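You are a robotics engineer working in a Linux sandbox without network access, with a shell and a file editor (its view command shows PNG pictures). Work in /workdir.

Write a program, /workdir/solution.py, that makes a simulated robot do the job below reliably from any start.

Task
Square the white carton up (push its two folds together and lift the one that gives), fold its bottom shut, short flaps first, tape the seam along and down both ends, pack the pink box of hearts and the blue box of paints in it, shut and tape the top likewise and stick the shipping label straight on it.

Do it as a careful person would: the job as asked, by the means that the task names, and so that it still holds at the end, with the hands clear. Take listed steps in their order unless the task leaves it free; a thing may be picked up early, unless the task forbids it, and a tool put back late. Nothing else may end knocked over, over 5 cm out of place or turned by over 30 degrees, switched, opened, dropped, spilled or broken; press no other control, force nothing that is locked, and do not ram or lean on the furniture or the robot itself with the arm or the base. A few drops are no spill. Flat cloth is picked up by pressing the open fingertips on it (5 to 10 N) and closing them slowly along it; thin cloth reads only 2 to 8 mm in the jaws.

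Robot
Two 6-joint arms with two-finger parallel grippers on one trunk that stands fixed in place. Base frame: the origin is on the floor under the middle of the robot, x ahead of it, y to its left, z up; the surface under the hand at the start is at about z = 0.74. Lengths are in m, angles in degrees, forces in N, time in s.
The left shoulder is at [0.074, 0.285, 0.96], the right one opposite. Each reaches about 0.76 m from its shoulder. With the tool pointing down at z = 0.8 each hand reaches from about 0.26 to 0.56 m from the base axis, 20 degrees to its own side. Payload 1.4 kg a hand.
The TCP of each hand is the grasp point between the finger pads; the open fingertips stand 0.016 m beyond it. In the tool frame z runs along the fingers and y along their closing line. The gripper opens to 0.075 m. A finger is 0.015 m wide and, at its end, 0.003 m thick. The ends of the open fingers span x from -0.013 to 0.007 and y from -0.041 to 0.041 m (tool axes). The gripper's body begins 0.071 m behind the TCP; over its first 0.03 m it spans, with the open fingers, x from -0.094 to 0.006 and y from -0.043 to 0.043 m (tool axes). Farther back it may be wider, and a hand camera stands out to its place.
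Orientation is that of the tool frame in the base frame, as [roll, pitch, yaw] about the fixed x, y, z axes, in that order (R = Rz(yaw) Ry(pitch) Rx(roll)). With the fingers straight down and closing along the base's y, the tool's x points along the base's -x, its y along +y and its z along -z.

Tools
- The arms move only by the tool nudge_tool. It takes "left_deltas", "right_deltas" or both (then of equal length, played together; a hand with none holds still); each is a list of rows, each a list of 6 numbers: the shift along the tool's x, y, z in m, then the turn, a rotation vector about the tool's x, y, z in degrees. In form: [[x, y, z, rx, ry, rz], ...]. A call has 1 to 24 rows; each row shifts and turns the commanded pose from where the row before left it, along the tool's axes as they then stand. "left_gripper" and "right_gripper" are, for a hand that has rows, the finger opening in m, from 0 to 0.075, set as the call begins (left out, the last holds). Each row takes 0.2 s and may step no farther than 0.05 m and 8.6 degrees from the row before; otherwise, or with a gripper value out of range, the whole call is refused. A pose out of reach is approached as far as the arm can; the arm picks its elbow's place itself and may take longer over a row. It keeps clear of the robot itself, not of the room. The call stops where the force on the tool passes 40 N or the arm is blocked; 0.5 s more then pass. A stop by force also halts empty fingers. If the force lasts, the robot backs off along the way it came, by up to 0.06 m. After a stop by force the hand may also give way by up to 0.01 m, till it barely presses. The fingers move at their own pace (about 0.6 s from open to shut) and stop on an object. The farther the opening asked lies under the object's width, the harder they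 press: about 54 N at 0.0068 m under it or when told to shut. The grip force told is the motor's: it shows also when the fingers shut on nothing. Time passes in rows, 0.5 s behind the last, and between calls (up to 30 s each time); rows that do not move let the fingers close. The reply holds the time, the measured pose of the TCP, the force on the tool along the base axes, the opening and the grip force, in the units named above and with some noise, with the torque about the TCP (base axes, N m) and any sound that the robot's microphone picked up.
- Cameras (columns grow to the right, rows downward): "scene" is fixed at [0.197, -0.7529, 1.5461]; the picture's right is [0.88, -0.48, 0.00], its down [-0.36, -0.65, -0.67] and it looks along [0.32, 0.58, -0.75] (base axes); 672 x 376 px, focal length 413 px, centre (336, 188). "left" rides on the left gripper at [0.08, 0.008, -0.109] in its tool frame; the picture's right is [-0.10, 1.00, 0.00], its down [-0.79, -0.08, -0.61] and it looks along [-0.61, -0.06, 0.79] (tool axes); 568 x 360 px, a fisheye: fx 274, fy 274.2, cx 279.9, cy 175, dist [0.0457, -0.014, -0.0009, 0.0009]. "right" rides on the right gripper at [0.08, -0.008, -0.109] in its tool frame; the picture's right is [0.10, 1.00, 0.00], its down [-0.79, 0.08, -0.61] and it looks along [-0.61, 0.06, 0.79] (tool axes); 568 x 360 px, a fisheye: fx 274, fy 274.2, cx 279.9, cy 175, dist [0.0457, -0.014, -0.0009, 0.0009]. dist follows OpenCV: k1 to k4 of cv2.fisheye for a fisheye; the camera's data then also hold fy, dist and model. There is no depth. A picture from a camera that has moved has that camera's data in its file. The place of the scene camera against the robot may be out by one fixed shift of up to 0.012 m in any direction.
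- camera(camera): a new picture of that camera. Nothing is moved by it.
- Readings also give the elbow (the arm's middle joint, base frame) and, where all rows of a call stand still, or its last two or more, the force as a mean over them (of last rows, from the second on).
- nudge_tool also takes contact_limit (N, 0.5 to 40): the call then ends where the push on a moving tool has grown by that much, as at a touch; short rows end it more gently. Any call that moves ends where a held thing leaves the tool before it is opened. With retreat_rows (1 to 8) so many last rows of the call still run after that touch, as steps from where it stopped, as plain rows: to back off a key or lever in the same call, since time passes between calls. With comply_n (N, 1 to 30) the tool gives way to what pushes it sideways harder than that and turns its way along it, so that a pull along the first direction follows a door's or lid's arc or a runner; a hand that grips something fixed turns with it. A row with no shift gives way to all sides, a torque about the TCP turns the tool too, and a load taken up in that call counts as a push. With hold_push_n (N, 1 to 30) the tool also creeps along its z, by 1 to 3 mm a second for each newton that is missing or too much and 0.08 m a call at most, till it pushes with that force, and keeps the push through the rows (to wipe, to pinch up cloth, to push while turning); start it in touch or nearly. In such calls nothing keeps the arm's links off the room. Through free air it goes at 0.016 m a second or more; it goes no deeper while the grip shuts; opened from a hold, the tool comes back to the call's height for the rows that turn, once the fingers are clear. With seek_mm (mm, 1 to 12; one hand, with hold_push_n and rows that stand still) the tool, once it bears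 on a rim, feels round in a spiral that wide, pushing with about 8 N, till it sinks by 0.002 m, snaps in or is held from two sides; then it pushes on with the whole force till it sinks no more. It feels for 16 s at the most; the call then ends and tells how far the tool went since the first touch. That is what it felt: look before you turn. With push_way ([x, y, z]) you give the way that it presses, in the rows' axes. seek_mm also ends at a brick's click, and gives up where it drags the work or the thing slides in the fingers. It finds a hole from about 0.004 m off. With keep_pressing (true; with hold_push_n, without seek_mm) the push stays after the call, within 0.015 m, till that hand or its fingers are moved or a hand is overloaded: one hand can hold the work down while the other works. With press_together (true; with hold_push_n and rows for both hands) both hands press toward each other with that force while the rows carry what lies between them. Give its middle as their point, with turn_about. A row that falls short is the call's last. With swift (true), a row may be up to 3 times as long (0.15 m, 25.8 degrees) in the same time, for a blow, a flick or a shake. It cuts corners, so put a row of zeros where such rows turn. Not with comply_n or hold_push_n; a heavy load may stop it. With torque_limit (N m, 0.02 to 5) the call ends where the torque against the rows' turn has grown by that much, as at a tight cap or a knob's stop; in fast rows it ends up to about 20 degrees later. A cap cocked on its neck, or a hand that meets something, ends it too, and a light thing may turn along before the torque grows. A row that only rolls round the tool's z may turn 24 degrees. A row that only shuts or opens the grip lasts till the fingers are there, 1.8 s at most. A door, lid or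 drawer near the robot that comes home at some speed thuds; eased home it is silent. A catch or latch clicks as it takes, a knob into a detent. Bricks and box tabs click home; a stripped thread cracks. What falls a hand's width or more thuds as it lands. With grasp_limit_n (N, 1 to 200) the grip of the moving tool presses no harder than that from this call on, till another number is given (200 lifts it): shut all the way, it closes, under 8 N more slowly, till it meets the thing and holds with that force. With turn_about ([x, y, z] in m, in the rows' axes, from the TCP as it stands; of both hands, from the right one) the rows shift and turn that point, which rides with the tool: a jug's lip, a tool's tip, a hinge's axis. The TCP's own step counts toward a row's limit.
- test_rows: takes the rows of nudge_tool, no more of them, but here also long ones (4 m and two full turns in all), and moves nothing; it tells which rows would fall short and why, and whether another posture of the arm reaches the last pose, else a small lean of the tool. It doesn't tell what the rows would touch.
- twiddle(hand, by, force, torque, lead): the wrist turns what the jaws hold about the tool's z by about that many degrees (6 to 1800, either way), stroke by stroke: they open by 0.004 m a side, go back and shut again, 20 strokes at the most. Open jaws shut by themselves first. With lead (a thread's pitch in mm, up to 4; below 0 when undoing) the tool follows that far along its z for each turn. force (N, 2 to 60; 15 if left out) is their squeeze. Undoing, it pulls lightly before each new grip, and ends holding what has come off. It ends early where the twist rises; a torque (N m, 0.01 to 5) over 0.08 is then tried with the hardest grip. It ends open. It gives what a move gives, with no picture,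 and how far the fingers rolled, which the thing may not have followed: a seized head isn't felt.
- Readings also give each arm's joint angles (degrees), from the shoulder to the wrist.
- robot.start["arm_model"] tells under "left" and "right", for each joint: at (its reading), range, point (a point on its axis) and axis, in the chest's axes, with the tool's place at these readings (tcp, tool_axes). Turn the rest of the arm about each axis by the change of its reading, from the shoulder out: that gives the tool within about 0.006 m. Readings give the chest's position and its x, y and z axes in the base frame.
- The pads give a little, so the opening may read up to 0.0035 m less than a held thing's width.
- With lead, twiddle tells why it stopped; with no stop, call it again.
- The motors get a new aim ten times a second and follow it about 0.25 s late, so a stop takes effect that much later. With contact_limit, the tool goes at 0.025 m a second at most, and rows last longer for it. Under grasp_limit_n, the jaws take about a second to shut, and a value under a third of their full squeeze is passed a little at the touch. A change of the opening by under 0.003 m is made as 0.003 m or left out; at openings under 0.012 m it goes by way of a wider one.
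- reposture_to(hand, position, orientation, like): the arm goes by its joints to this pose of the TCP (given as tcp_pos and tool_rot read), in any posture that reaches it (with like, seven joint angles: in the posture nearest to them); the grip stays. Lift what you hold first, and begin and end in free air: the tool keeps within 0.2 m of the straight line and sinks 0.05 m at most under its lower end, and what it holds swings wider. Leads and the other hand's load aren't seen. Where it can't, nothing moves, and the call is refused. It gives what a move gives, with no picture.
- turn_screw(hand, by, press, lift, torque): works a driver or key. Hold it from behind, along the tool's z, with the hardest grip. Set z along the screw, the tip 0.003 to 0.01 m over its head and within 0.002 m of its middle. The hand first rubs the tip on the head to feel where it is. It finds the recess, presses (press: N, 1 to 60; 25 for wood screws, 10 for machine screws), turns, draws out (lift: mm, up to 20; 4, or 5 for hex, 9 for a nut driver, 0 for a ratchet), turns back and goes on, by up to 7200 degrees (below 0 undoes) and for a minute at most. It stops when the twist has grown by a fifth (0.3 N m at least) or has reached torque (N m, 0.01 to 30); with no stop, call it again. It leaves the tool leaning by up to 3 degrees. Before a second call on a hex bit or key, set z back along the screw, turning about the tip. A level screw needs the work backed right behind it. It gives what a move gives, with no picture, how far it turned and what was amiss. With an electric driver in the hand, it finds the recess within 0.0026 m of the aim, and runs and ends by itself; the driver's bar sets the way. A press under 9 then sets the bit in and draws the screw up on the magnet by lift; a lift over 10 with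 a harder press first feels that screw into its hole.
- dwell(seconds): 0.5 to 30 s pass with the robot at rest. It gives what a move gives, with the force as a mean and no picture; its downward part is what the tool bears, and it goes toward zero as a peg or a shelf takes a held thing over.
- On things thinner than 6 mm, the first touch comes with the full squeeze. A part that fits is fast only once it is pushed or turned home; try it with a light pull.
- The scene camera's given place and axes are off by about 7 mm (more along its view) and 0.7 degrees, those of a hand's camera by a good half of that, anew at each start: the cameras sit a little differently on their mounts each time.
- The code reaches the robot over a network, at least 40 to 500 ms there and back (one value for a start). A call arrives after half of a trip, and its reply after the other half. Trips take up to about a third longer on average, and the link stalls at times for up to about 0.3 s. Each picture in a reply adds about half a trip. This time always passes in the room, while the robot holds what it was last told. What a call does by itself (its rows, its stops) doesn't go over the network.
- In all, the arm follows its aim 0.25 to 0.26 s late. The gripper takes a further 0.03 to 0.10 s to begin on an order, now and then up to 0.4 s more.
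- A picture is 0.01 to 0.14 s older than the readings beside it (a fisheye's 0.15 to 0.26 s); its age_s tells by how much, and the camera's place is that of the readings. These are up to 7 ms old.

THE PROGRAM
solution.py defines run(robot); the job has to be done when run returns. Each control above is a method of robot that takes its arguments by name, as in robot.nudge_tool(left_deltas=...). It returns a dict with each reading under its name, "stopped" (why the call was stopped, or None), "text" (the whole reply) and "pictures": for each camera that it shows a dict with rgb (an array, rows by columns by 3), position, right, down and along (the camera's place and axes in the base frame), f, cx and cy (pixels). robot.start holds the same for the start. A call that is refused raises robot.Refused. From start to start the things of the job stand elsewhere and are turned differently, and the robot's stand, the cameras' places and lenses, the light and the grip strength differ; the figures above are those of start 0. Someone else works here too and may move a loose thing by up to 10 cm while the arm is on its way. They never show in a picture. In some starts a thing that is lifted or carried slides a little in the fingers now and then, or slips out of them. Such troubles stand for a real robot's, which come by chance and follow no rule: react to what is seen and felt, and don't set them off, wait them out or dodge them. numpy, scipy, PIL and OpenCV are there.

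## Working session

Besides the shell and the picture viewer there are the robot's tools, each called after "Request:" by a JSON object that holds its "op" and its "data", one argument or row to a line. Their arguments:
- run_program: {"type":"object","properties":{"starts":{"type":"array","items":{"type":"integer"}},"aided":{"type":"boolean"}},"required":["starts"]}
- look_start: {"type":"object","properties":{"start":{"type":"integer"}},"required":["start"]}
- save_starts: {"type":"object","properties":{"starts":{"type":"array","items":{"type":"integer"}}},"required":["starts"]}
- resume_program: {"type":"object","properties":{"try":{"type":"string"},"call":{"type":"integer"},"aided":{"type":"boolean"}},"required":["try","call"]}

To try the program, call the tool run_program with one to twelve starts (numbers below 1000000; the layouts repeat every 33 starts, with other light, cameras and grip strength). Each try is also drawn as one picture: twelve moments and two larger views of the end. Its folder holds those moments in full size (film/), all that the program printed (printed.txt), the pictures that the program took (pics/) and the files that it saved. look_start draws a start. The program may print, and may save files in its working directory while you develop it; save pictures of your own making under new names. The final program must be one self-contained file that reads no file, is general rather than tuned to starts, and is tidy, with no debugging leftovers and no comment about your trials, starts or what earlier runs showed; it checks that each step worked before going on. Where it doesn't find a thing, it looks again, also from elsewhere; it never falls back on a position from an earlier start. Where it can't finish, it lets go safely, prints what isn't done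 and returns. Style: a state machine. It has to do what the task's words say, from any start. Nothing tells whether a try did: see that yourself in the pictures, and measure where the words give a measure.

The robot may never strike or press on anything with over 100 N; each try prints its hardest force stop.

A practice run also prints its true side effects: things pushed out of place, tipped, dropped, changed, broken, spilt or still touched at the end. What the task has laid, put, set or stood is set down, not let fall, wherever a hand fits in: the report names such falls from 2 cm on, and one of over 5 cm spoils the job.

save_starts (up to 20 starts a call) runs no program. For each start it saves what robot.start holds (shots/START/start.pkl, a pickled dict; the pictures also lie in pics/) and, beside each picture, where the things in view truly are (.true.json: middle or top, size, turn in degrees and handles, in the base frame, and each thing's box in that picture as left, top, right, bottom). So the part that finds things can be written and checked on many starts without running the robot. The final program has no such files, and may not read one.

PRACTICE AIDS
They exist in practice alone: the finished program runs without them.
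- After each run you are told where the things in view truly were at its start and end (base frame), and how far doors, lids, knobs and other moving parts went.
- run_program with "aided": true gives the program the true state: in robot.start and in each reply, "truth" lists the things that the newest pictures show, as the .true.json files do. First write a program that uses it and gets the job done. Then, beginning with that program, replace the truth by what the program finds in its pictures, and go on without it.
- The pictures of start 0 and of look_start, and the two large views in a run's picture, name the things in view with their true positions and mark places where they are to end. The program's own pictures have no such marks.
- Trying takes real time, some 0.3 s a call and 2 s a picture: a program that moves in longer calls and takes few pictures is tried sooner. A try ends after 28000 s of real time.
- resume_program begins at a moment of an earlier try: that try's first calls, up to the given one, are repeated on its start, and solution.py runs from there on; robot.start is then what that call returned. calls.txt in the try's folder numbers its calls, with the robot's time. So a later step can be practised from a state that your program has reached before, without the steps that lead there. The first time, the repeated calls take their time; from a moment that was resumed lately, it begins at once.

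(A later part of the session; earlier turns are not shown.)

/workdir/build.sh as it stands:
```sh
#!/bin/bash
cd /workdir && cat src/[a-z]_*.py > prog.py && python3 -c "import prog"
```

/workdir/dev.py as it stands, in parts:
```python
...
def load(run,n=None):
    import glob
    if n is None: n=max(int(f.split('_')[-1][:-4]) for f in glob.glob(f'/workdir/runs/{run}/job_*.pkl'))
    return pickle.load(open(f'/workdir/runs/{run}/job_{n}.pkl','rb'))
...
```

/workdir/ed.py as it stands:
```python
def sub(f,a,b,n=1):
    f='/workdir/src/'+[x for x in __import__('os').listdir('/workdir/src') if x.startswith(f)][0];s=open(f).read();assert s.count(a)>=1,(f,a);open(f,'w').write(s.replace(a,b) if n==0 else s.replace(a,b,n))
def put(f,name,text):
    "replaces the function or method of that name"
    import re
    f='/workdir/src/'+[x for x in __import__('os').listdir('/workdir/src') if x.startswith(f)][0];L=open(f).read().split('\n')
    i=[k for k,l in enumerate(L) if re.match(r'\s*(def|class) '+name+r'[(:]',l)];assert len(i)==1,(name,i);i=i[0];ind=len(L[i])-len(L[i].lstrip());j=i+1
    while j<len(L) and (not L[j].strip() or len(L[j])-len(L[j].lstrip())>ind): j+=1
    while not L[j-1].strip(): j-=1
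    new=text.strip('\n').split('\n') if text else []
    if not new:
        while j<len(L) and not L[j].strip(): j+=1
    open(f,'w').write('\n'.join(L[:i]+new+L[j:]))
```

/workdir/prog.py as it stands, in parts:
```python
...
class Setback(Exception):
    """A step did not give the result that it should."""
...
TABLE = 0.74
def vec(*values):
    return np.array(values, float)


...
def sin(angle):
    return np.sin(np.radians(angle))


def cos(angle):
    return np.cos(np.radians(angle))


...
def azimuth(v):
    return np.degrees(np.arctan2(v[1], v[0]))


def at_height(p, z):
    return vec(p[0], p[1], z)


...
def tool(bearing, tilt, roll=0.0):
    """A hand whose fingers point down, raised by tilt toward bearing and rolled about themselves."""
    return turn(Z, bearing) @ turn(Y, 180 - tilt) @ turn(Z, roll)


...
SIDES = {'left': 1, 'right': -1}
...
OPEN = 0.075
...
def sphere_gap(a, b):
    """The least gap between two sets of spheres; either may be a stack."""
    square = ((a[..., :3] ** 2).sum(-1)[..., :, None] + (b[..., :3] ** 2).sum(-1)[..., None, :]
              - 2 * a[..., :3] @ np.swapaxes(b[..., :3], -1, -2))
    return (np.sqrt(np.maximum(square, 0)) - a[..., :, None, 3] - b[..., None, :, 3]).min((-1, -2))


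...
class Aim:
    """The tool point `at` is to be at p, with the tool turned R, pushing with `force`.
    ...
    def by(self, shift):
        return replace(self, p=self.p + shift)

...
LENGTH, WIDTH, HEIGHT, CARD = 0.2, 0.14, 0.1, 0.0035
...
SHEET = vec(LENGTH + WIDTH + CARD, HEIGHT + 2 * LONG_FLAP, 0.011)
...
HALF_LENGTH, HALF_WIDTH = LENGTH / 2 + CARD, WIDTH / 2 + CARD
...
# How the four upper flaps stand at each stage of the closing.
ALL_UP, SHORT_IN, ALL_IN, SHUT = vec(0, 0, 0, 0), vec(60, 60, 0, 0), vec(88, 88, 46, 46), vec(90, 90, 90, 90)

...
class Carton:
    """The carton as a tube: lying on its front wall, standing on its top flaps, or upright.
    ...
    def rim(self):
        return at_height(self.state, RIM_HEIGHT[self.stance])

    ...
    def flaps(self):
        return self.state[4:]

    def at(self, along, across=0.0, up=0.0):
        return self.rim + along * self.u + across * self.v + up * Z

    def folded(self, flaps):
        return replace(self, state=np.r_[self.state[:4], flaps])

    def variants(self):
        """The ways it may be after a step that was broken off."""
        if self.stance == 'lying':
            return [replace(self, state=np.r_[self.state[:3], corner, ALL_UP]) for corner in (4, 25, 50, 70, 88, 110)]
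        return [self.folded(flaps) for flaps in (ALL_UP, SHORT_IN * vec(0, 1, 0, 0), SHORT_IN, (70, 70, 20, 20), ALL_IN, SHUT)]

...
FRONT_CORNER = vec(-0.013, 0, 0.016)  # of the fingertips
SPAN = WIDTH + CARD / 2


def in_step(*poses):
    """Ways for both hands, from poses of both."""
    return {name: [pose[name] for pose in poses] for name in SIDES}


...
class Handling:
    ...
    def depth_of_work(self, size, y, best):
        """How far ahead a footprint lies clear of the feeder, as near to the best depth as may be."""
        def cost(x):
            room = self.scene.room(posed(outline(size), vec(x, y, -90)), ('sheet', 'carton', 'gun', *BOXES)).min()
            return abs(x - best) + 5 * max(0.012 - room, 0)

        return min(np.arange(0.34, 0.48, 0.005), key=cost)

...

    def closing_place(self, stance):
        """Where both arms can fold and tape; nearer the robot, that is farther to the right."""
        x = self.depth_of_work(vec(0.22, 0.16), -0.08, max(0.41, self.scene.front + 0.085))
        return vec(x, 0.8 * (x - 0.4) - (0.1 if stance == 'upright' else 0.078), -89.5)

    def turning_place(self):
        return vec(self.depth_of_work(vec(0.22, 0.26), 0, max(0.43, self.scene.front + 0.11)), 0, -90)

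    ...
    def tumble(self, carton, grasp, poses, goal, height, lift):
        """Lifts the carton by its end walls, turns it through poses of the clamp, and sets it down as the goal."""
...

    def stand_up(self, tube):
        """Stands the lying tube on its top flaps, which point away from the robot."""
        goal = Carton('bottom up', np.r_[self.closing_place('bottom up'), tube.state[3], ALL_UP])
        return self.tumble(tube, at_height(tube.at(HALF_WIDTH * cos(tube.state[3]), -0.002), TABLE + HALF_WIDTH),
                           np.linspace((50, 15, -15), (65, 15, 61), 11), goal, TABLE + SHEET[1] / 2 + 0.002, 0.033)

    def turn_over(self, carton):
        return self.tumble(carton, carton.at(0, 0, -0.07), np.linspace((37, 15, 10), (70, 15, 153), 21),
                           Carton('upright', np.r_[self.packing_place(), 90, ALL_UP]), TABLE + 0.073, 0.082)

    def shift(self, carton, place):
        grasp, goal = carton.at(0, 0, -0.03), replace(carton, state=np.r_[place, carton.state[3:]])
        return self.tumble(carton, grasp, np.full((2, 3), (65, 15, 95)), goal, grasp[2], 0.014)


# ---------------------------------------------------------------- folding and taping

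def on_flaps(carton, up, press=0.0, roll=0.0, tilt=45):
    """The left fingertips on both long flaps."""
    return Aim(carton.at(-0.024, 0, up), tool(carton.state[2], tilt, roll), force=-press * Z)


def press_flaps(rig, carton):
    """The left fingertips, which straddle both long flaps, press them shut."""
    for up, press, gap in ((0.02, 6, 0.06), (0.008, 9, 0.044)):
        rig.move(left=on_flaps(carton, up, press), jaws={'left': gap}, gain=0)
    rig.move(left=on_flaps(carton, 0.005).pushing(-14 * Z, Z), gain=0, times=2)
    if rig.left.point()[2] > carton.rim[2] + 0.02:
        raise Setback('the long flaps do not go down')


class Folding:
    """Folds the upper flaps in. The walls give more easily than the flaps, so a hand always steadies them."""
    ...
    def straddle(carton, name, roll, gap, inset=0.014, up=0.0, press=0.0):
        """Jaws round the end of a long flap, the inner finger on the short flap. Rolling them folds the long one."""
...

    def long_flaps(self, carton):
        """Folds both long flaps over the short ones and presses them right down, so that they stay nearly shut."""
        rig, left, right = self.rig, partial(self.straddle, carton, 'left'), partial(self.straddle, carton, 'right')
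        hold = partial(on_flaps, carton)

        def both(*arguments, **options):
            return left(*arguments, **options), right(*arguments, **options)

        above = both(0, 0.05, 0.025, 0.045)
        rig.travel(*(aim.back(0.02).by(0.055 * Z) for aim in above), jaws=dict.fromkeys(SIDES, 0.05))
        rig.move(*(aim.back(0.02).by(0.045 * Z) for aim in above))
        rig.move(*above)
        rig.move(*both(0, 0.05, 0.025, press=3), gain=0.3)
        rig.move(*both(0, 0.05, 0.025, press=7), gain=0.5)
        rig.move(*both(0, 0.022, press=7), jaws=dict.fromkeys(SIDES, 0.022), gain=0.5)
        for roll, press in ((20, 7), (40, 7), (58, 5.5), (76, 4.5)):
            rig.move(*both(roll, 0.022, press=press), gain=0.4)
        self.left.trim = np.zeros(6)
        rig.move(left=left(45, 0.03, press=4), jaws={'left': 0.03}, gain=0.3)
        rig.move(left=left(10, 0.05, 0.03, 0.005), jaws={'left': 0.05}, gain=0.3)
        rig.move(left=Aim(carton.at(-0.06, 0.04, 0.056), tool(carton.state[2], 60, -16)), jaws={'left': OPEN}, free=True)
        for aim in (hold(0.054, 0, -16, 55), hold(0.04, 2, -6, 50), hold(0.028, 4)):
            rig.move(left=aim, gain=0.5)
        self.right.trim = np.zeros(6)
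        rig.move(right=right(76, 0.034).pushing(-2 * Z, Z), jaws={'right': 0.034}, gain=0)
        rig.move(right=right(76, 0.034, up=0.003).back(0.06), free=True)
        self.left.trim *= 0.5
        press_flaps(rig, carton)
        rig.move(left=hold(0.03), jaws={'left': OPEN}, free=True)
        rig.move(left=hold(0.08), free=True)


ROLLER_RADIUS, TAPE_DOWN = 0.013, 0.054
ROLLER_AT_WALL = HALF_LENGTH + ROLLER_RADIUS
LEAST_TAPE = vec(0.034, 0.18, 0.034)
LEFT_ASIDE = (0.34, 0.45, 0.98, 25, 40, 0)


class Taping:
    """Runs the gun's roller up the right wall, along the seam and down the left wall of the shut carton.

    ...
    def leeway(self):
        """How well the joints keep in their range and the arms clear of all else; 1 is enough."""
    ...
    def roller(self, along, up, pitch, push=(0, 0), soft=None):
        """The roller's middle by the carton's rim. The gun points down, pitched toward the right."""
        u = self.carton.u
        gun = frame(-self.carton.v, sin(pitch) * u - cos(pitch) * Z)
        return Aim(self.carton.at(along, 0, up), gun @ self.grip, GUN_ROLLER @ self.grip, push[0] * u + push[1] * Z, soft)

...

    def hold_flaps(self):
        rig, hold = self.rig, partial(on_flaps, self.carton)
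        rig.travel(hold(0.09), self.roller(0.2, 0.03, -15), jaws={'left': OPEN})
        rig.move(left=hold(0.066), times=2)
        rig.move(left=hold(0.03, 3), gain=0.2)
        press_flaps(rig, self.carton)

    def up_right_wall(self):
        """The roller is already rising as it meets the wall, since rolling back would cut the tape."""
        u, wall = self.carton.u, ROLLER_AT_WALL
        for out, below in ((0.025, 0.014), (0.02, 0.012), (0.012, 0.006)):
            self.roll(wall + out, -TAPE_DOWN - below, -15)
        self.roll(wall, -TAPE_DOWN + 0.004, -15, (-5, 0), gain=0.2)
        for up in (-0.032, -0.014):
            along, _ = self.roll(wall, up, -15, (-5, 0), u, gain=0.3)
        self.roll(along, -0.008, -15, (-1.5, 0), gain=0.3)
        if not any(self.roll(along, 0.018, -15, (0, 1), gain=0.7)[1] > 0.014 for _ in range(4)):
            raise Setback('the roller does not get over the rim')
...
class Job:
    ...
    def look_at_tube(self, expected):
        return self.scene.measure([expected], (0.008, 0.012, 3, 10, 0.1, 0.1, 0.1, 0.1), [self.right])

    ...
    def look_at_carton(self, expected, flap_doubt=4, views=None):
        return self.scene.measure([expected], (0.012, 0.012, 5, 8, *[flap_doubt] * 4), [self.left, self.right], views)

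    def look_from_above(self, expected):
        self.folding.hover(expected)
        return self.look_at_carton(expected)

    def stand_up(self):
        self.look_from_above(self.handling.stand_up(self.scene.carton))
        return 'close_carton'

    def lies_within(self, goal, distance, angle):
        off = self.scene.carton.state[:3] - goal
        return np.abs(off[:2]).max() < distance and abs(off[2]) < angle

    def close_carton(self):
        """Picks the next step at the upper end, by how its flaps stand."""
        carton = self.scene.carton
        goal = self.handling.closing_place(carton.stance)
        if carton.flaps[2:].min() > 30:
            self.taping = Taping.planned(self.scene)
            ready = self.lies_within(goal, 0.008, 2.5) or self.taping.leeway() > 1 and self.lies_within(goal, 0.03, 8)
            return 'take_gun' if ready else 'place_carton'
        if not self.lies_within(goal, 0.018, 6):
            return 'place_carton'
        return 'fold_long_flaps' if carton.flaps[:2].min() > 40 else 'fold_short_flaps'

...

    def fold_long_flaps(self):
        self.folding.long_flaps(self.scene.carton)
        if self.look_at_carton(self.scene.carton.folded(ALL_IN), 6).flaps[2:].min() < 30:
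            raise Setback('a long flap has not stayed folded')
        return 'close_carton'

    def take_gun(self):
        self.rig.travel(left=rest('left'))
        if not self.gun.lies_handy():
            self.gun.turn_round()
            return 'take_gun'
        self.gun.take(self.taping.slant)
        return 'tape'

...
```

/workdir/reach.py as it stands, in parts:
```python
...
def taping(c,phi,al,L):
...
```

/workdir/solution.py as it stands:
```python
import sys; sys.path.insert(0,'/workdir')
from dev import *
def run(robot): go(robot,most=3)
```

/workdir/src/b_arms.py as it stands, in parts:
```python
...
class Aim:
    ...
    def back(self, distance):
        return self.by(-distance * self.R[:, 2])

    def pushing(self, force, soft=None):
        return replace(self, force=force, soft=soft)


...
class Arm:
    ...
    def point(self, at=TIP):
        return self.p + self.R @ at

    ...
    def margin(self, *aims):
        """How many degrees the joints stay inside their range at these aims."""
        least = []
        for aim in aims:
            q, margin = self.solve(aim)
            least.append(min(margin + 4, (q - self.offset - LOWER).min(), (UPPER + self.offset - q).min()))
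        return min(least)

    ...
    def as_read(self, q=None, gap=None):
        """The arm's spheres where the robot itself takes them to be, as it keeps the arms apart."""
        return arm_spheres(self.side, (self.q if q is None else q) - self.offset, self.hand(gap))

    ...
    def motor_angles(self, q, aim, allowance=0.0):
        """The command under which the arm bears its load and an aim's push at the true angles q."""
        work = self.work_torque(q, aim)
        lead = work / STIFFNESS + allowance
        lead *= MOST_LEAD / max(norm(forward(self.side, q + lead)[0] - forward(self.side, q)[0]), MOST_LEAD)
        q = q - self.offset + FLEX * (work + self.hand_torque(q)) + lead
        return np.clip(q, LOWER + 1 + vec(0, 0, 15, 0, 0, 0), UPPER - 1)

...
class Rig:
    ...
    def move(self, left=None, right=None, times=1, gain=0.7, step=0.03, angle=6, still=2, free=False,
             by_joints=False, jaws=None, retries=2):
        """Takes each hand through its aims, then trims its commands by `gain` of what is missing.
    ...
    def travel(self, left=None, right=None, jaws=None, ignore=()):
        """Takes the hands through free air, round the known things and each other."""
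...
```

```bash
cd /workdir && python3 - <<'E'
from ed import *
put('i','closing_place','''
    def closing_place(self, stance):
        """Where both arms can fold and tape; nearer the robot, that is farther to the right."""
        x = self.depth_of_work(vec(0.22, 0.16), -0.09, max(0.445, self.scene.front + 0.085))
        return vec(x, 0.75 * (x - 0.45) - (0.1 if stance == 'upright' else 0.066), 90 * (x - 0.45) - 88.5)
''')
put('i','stand_up','''
    def stand_up(self, tube):
        """Stands the lying tube on its top flaps, which point away from the robot."""
        place = self.closing_place('bottom up')
        if place[0] > self.turning_place()[0] + 0.02:
            place = self.turning_place() - 0.04 * Y
        return self.tumble(tube, at_height(tube.at(HALF_WIDTH * cos(tube.state[3])), TABLE + HALF_WIDTH),
                           np.linspace(LYING_CLAMP, (65, 15, 61), 11), Carton('bottom up', np.r_[place, tube.state[3:]]),
                           TABLE + SHEET[1] / 2 + 0.002, 0.033)
''')
put('i','shift','''
    def shift(self, carton, place):
        lying = carton.stance == 'lying'
        grasp = carton.at(0, 0, -HALF_WIDTH if lying else -0.03)
        return self.tumble(carton, grasp, np.full((2, 3), LYING_CLAMP if lying else (65, 15, 95)),
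                           replace(carton, state=np.r_[place, carton.state[3:]]), grasp[2], 0.014)
''')
sub('i',"SPAN = WIDTH + CARD / 2\n","SPAN = WIDTH + CARD / 2\nLYING_CLAMP = (50, 15, -15)\n")
put('z','stand_up','''
    def stand_up(self):
        goal = self.handling.turning_place()
        if not self.lies_within(goal, 0.045, 12):
            self.look_at_tube(self.handling.shift(self.scene.carton, goal))
            return 'square_up'
        self.look_from_above(self.handling.stand_up(self.scene.carton))
        return 'close_carton'
''')
put('j','long_flaps','''
    def long_flaps(self, carton):
        """Folds both long flaps so far that they hold the short ones down when they have sprung back."""
        rig = self.rig

        def both(*arguments, **options):
            return [self.straddle(carton, name, *arguments, **options) for name in SIDES]

        above = both(0, 0.05, 0.025, 0.045)
        rig.travel(*(aim.back(0.02).by(0.055 * Z) for aim in above), jaws=dict.fromkeys(SIDES, 0.05))
        rig.move(*(aim.back(0.02).by(0.045 * Z) for aim in above))
        rig.move(*above)
        rig.move(*both(0, 0.05, 0.025, press=3), gain=0.3)
        rig.move(*both(0, 0.05, 0.025, press=7), gain=0.5)
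        rig.move(*both(0, 0.022, press=7), jaws=dict.fromkeys(SIDES, 0.022), gain=0.5)
        for roll, press in ((20, 7), (40, 7), (58, 5.5), (76, 4.5)):
            rig.move(*both(roll, 0.022, press=press), gain=0.4)
        for arm in rig.arms.values():
            arm.trim = np.zeros(6)
        rig.move(*both(45, 0.03, press=4), jaws=dict.fromkeys(SIDES, 0.03), gain=0.3)
        rig.move(*both(10, 0.058, 0.038, 0.005), jaws=dict.fromkeys(SIDES, 0.058), gain=0.3)
        rig.move(*(aim.back(0.025).by(0.08 * Z) for aim in both(10, 0.058, 0.042, 0.02)), free=True)

    @staticmethod
    def behind_flap(carton, name, angle, out=0.0):
        """Shut fingertips on the outside of a long flap that stands at an angle."""
        side = SIDES[name]
        way = side * carton.v
        outward = sin(angle) * Z - cos(angle) * way
        hinge = carton.at(-side * 0.03 * (max(angle, 40) - 30) / 60, -side * WIDTH / 2)
        return Aim(hinge + 0.052 * (sin(angle) * way + cos(angle) * Z) + (0.005 + out) * outward,
                   tool(azimuth(side * carton.u), 52), force=-(out == 0) * min(angle / 12, 6) * outward)

    def press_long_flaps(self, carton):
        """Each hand pushes a long flap right down, against the push of the other, so that both stay nearly shut."""
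        rig, start = self.rig, min(carton.flaps[2:].min(), 40)

        def both(angle, out=0.0):
            return {name: self.behind_flap(carton, name, angle, out) for name in SIDES}

        rig.travel(**{name: aim.by(0.035 * Z) for name, aim in both(start, 0.016).items()}, jaws=dict.fromkeys(SIDES, 0))
        rig.move(**both(start, 0.012))
        for angles in np.array_split(np.linspace(start, 92, 12), 4):
            rig.move(**in_step(*map(both, angles)), gain=0.3, step=0.015)
        if max(arm.point()[2] for arm in rig.arms.values()) > carton.rim[2] + 0.02:
            raise Setback('the long flaps do not go down')
        rig.move(**in_step(both(70, 0.006), both(45, 0.012), both(45, 0.05)), free=True)
''')
sub('f',"ALL_UP, SHORT_IN, ALL_IN, SHUT = vec(0, 0, 0, 0), vec(60, 60, 0, 0), vec(88, 88, 46, 46), vec(90, 90, 90, 90)",
"ALL_UP, SHORT_IN, HALF_IN, ALL_IN, SHUT = vec((0, 0, 0, 0), (60, 60, 0, 0), (85, 85, 24, 24), (88, 88, 46, 46), (90,) * 4)")
sub('f',"(70, 70, 20, 20), ALL_IN","HALF_IN, ALL_IN")
put('z','fold_long_flaps','''
    def fold_long_flaps(self):
        self.folding.long_flaps(self.scene.carton)
        if self.look_at_carton(self.scene.carton.folded(HALF_IN), 6).flaps[2:].min() < 14:
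            raise Setback('a long flap has not stayed folded')
        return 'close_carton'

    def press_long_flaps(self):
        self.folding.press_long_flaps(self.scene.carton)
        if self.look_at_carton(self.scene.carton.folded(ALL_IN), 6).flaps[2:].min() < 36:
            raise Setback('a long flap has not stayed down')
        return 'close_carton'
''')
sub('z',"        if carton.flaps[2:].min() > 30:","        if carton.flaps[2:].min() >= 36:")
sub('z','''        return 'fold_long_flaps' if carton''','''        if carton.flaps[2:].min() >= 14:
            return 'press_long_flaps'
        return 'fold_long_flaps' if carton''')
sub('z',"self.taping.leeway() > 1 and self.lies_within(goal, 0.03, 8)","self.taping.leeway() > 1.8 and self.lies_within(goal, 0.03, 8)")
sub('j','''def press_flaps(rig, carton):
    """The left fingertips, which straddle both long flaps, press them shut."""
    for up, press, gap in ((0.02, 6, 0.06), (0.008, 9, 0.044)):
        rig.move(left=on_flaps(carton, up, press), jaws={'left': gap}, gain=0)
    rig.move(left=on_flaps(carton, 0.005).pushing(-14 * Z, Z), gain=0, times=2)
    if rig.left.point()[2] > carton.rim[2] + 0.02:
        raise Setback('the long flaps do not go down')


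''','')
sub('j','''def on_flaps(carton, up, press=0.0, roll=0.0, tilt=45):
    """The left fingertips on both long flaps."""
    return Aim(carton.at(-0.024, 0, up), tool(carton.state[2], tilt, roll), force=-press * Z)


''','')
put('j','hold_flaps','''
    def hold_flaps(self):
        """The left fingertips straddle both long flaps and press them shut."""
        rig, carton = self.rig, self.carton

        def hold(up, press=0.0):
            return Aim(carton.at(-0.024, 0, up), tool(carton.state[2], 45), force=-press * Z)

        rig.travel(hold(0.09), self.roller(0.2, 0.03, -15), jaws={'left': OPEN})
        rig.move(left=hold(0.066), times=2)
        rig.move(left=hold(0.03, 3), gain=0.2)
        for up, press, gap in ((0.02, 6, 0.06), (0.008, 9, 0.044)):
            rig.move(left=hold(up, press), jaws={'left': gap}, gain=0)
        rig.move(left=hold(0.005).pushing(-14 * Z, Z), gain=0, times=2)
        if self.left.point()[2] > carton.rim[2] + 0.02:
            raise Setback('the long flaps do not go down')
''')
E
./build.sh; cat > t24.py <<'E'
from dev import *
job,st,T=load('088_start4',180);F=job.folding;L,R=job.left,job.right
for st in('upright','bottom up'):
  for x in(0.39,0.445,0.46):
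    c=Carton(st,vec(x,0.75*(x-0.45)-(0.1 if st=='upright' else 0.066),90*(x-0.45)-88.5,90,85,85,24,24));o=[]
    for ang,out,up in((24,0.016,0.035),(24,0,0),(45,0,0),(70,0,0),(92,0,0),(45,0.05,0)):
        a,b=(F.behind_flap(c,n,ang,out).by(up*Z) for n in SIDES)
        ql,qr=L.motor_angles(L.angles(a),a)+L.offset,R.motor_angles(R.angles(b),b)+R.offset
        o.append((round(L.margin(a)),round(R.margin(b)),round(1e3*min(sphere_gap(L.as_read(p,0),R.as_read(q,0)) for p in(ql,L.angles(a)) for q in(qr,R.angles(b))))))
    print(st,x,o)
E
python3 t24.py
```

```text
upright 0.39 [(52, 36, 64), (51, 39, 43), (50, 39, 33), (48, 39, 49), (47, 36, 64), (52, 38, 73)]
upright 0.445 [(50, 27, 62), (49, 39, 41), (48, 39, 31), (47, 39, 47), (46, 38, 62), (50, 29, 72)]
upright 0.46 [(49, 22, 62), (49, 35, 40), (48, 39, 30), (46, 39, 46), (45, 38, 61), (50, 23, 71)]
bottom up 0.39 [(50, 27, 64), (49, 38, 43), (48, 41, 32), (46, 40, 48), (45, 40, 63), (50, 30, 73)]
bottom up 0.445 [(48, 15, 62), (47, 29, 40), (46, 34, 30), (44, 38, 46), (44, 40, 60), (48, 17, 71)]
bottom up 0.46 [(47, 6, 62), (46, 22, 40), (45, 30, 29), (44, 35, 45), (43, 38, 60), (47, 8, 71)]
```

```bash
cd /workdir && ls && cat solution.py && wc -l src/*.py && tail -5 mem.txt
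```

```text
__pycache__
a1.txt
a2.txt
body.py
build.sh
cam.py
ctl.py
dev.py
dry.py
dryrun.py
e1.py
ed.py
exp.py
fitbox.py
found.pkl
fr.pkl
freeba.py
geo.py
kin.py
lay.py
lg
lib.py
lp
lt
mem.txt
mkposes.py
mkposes2.py
mont.py
offl.py
ov.py
pics
plan.py
poses.pkl
pr
prog.py
reach.py
rs
runs
shots
show.py
sm
solution.py
src
start0
steps.py
t1.py
t10.py
t11.py
t12.py
t13.py
t14.py
t15.py
t16.py
t17.py
t18.py
t19.py
t2.py
t20.py
t21.py
t22.py
t23.py
t24.py
t3.py
t4.py
t5.py
t6.py
t7.py
t8.py
t9.py
v
x1.py
x2.py
import sys; sys.path.insert(0,'/workdir')
from dev import *
def run(robot): go(robot,most=3)
   236 src/a_geometry.py
   438 src/b_arms.py
   196 src/c_vision.py
   174 src/d_fitting.py
   127 src/e_things.py
    92 src/f_carton.py
   186 src/g_scene.py
   200 src/h_carrying.py
   236 src/i_opening.py
   253 src/j_closing.py
    92 src/k_label.py
   252 src/z_job.py
  2482 total
18:27:56 329 0.50 0.45 0.24 2/126 12560
```

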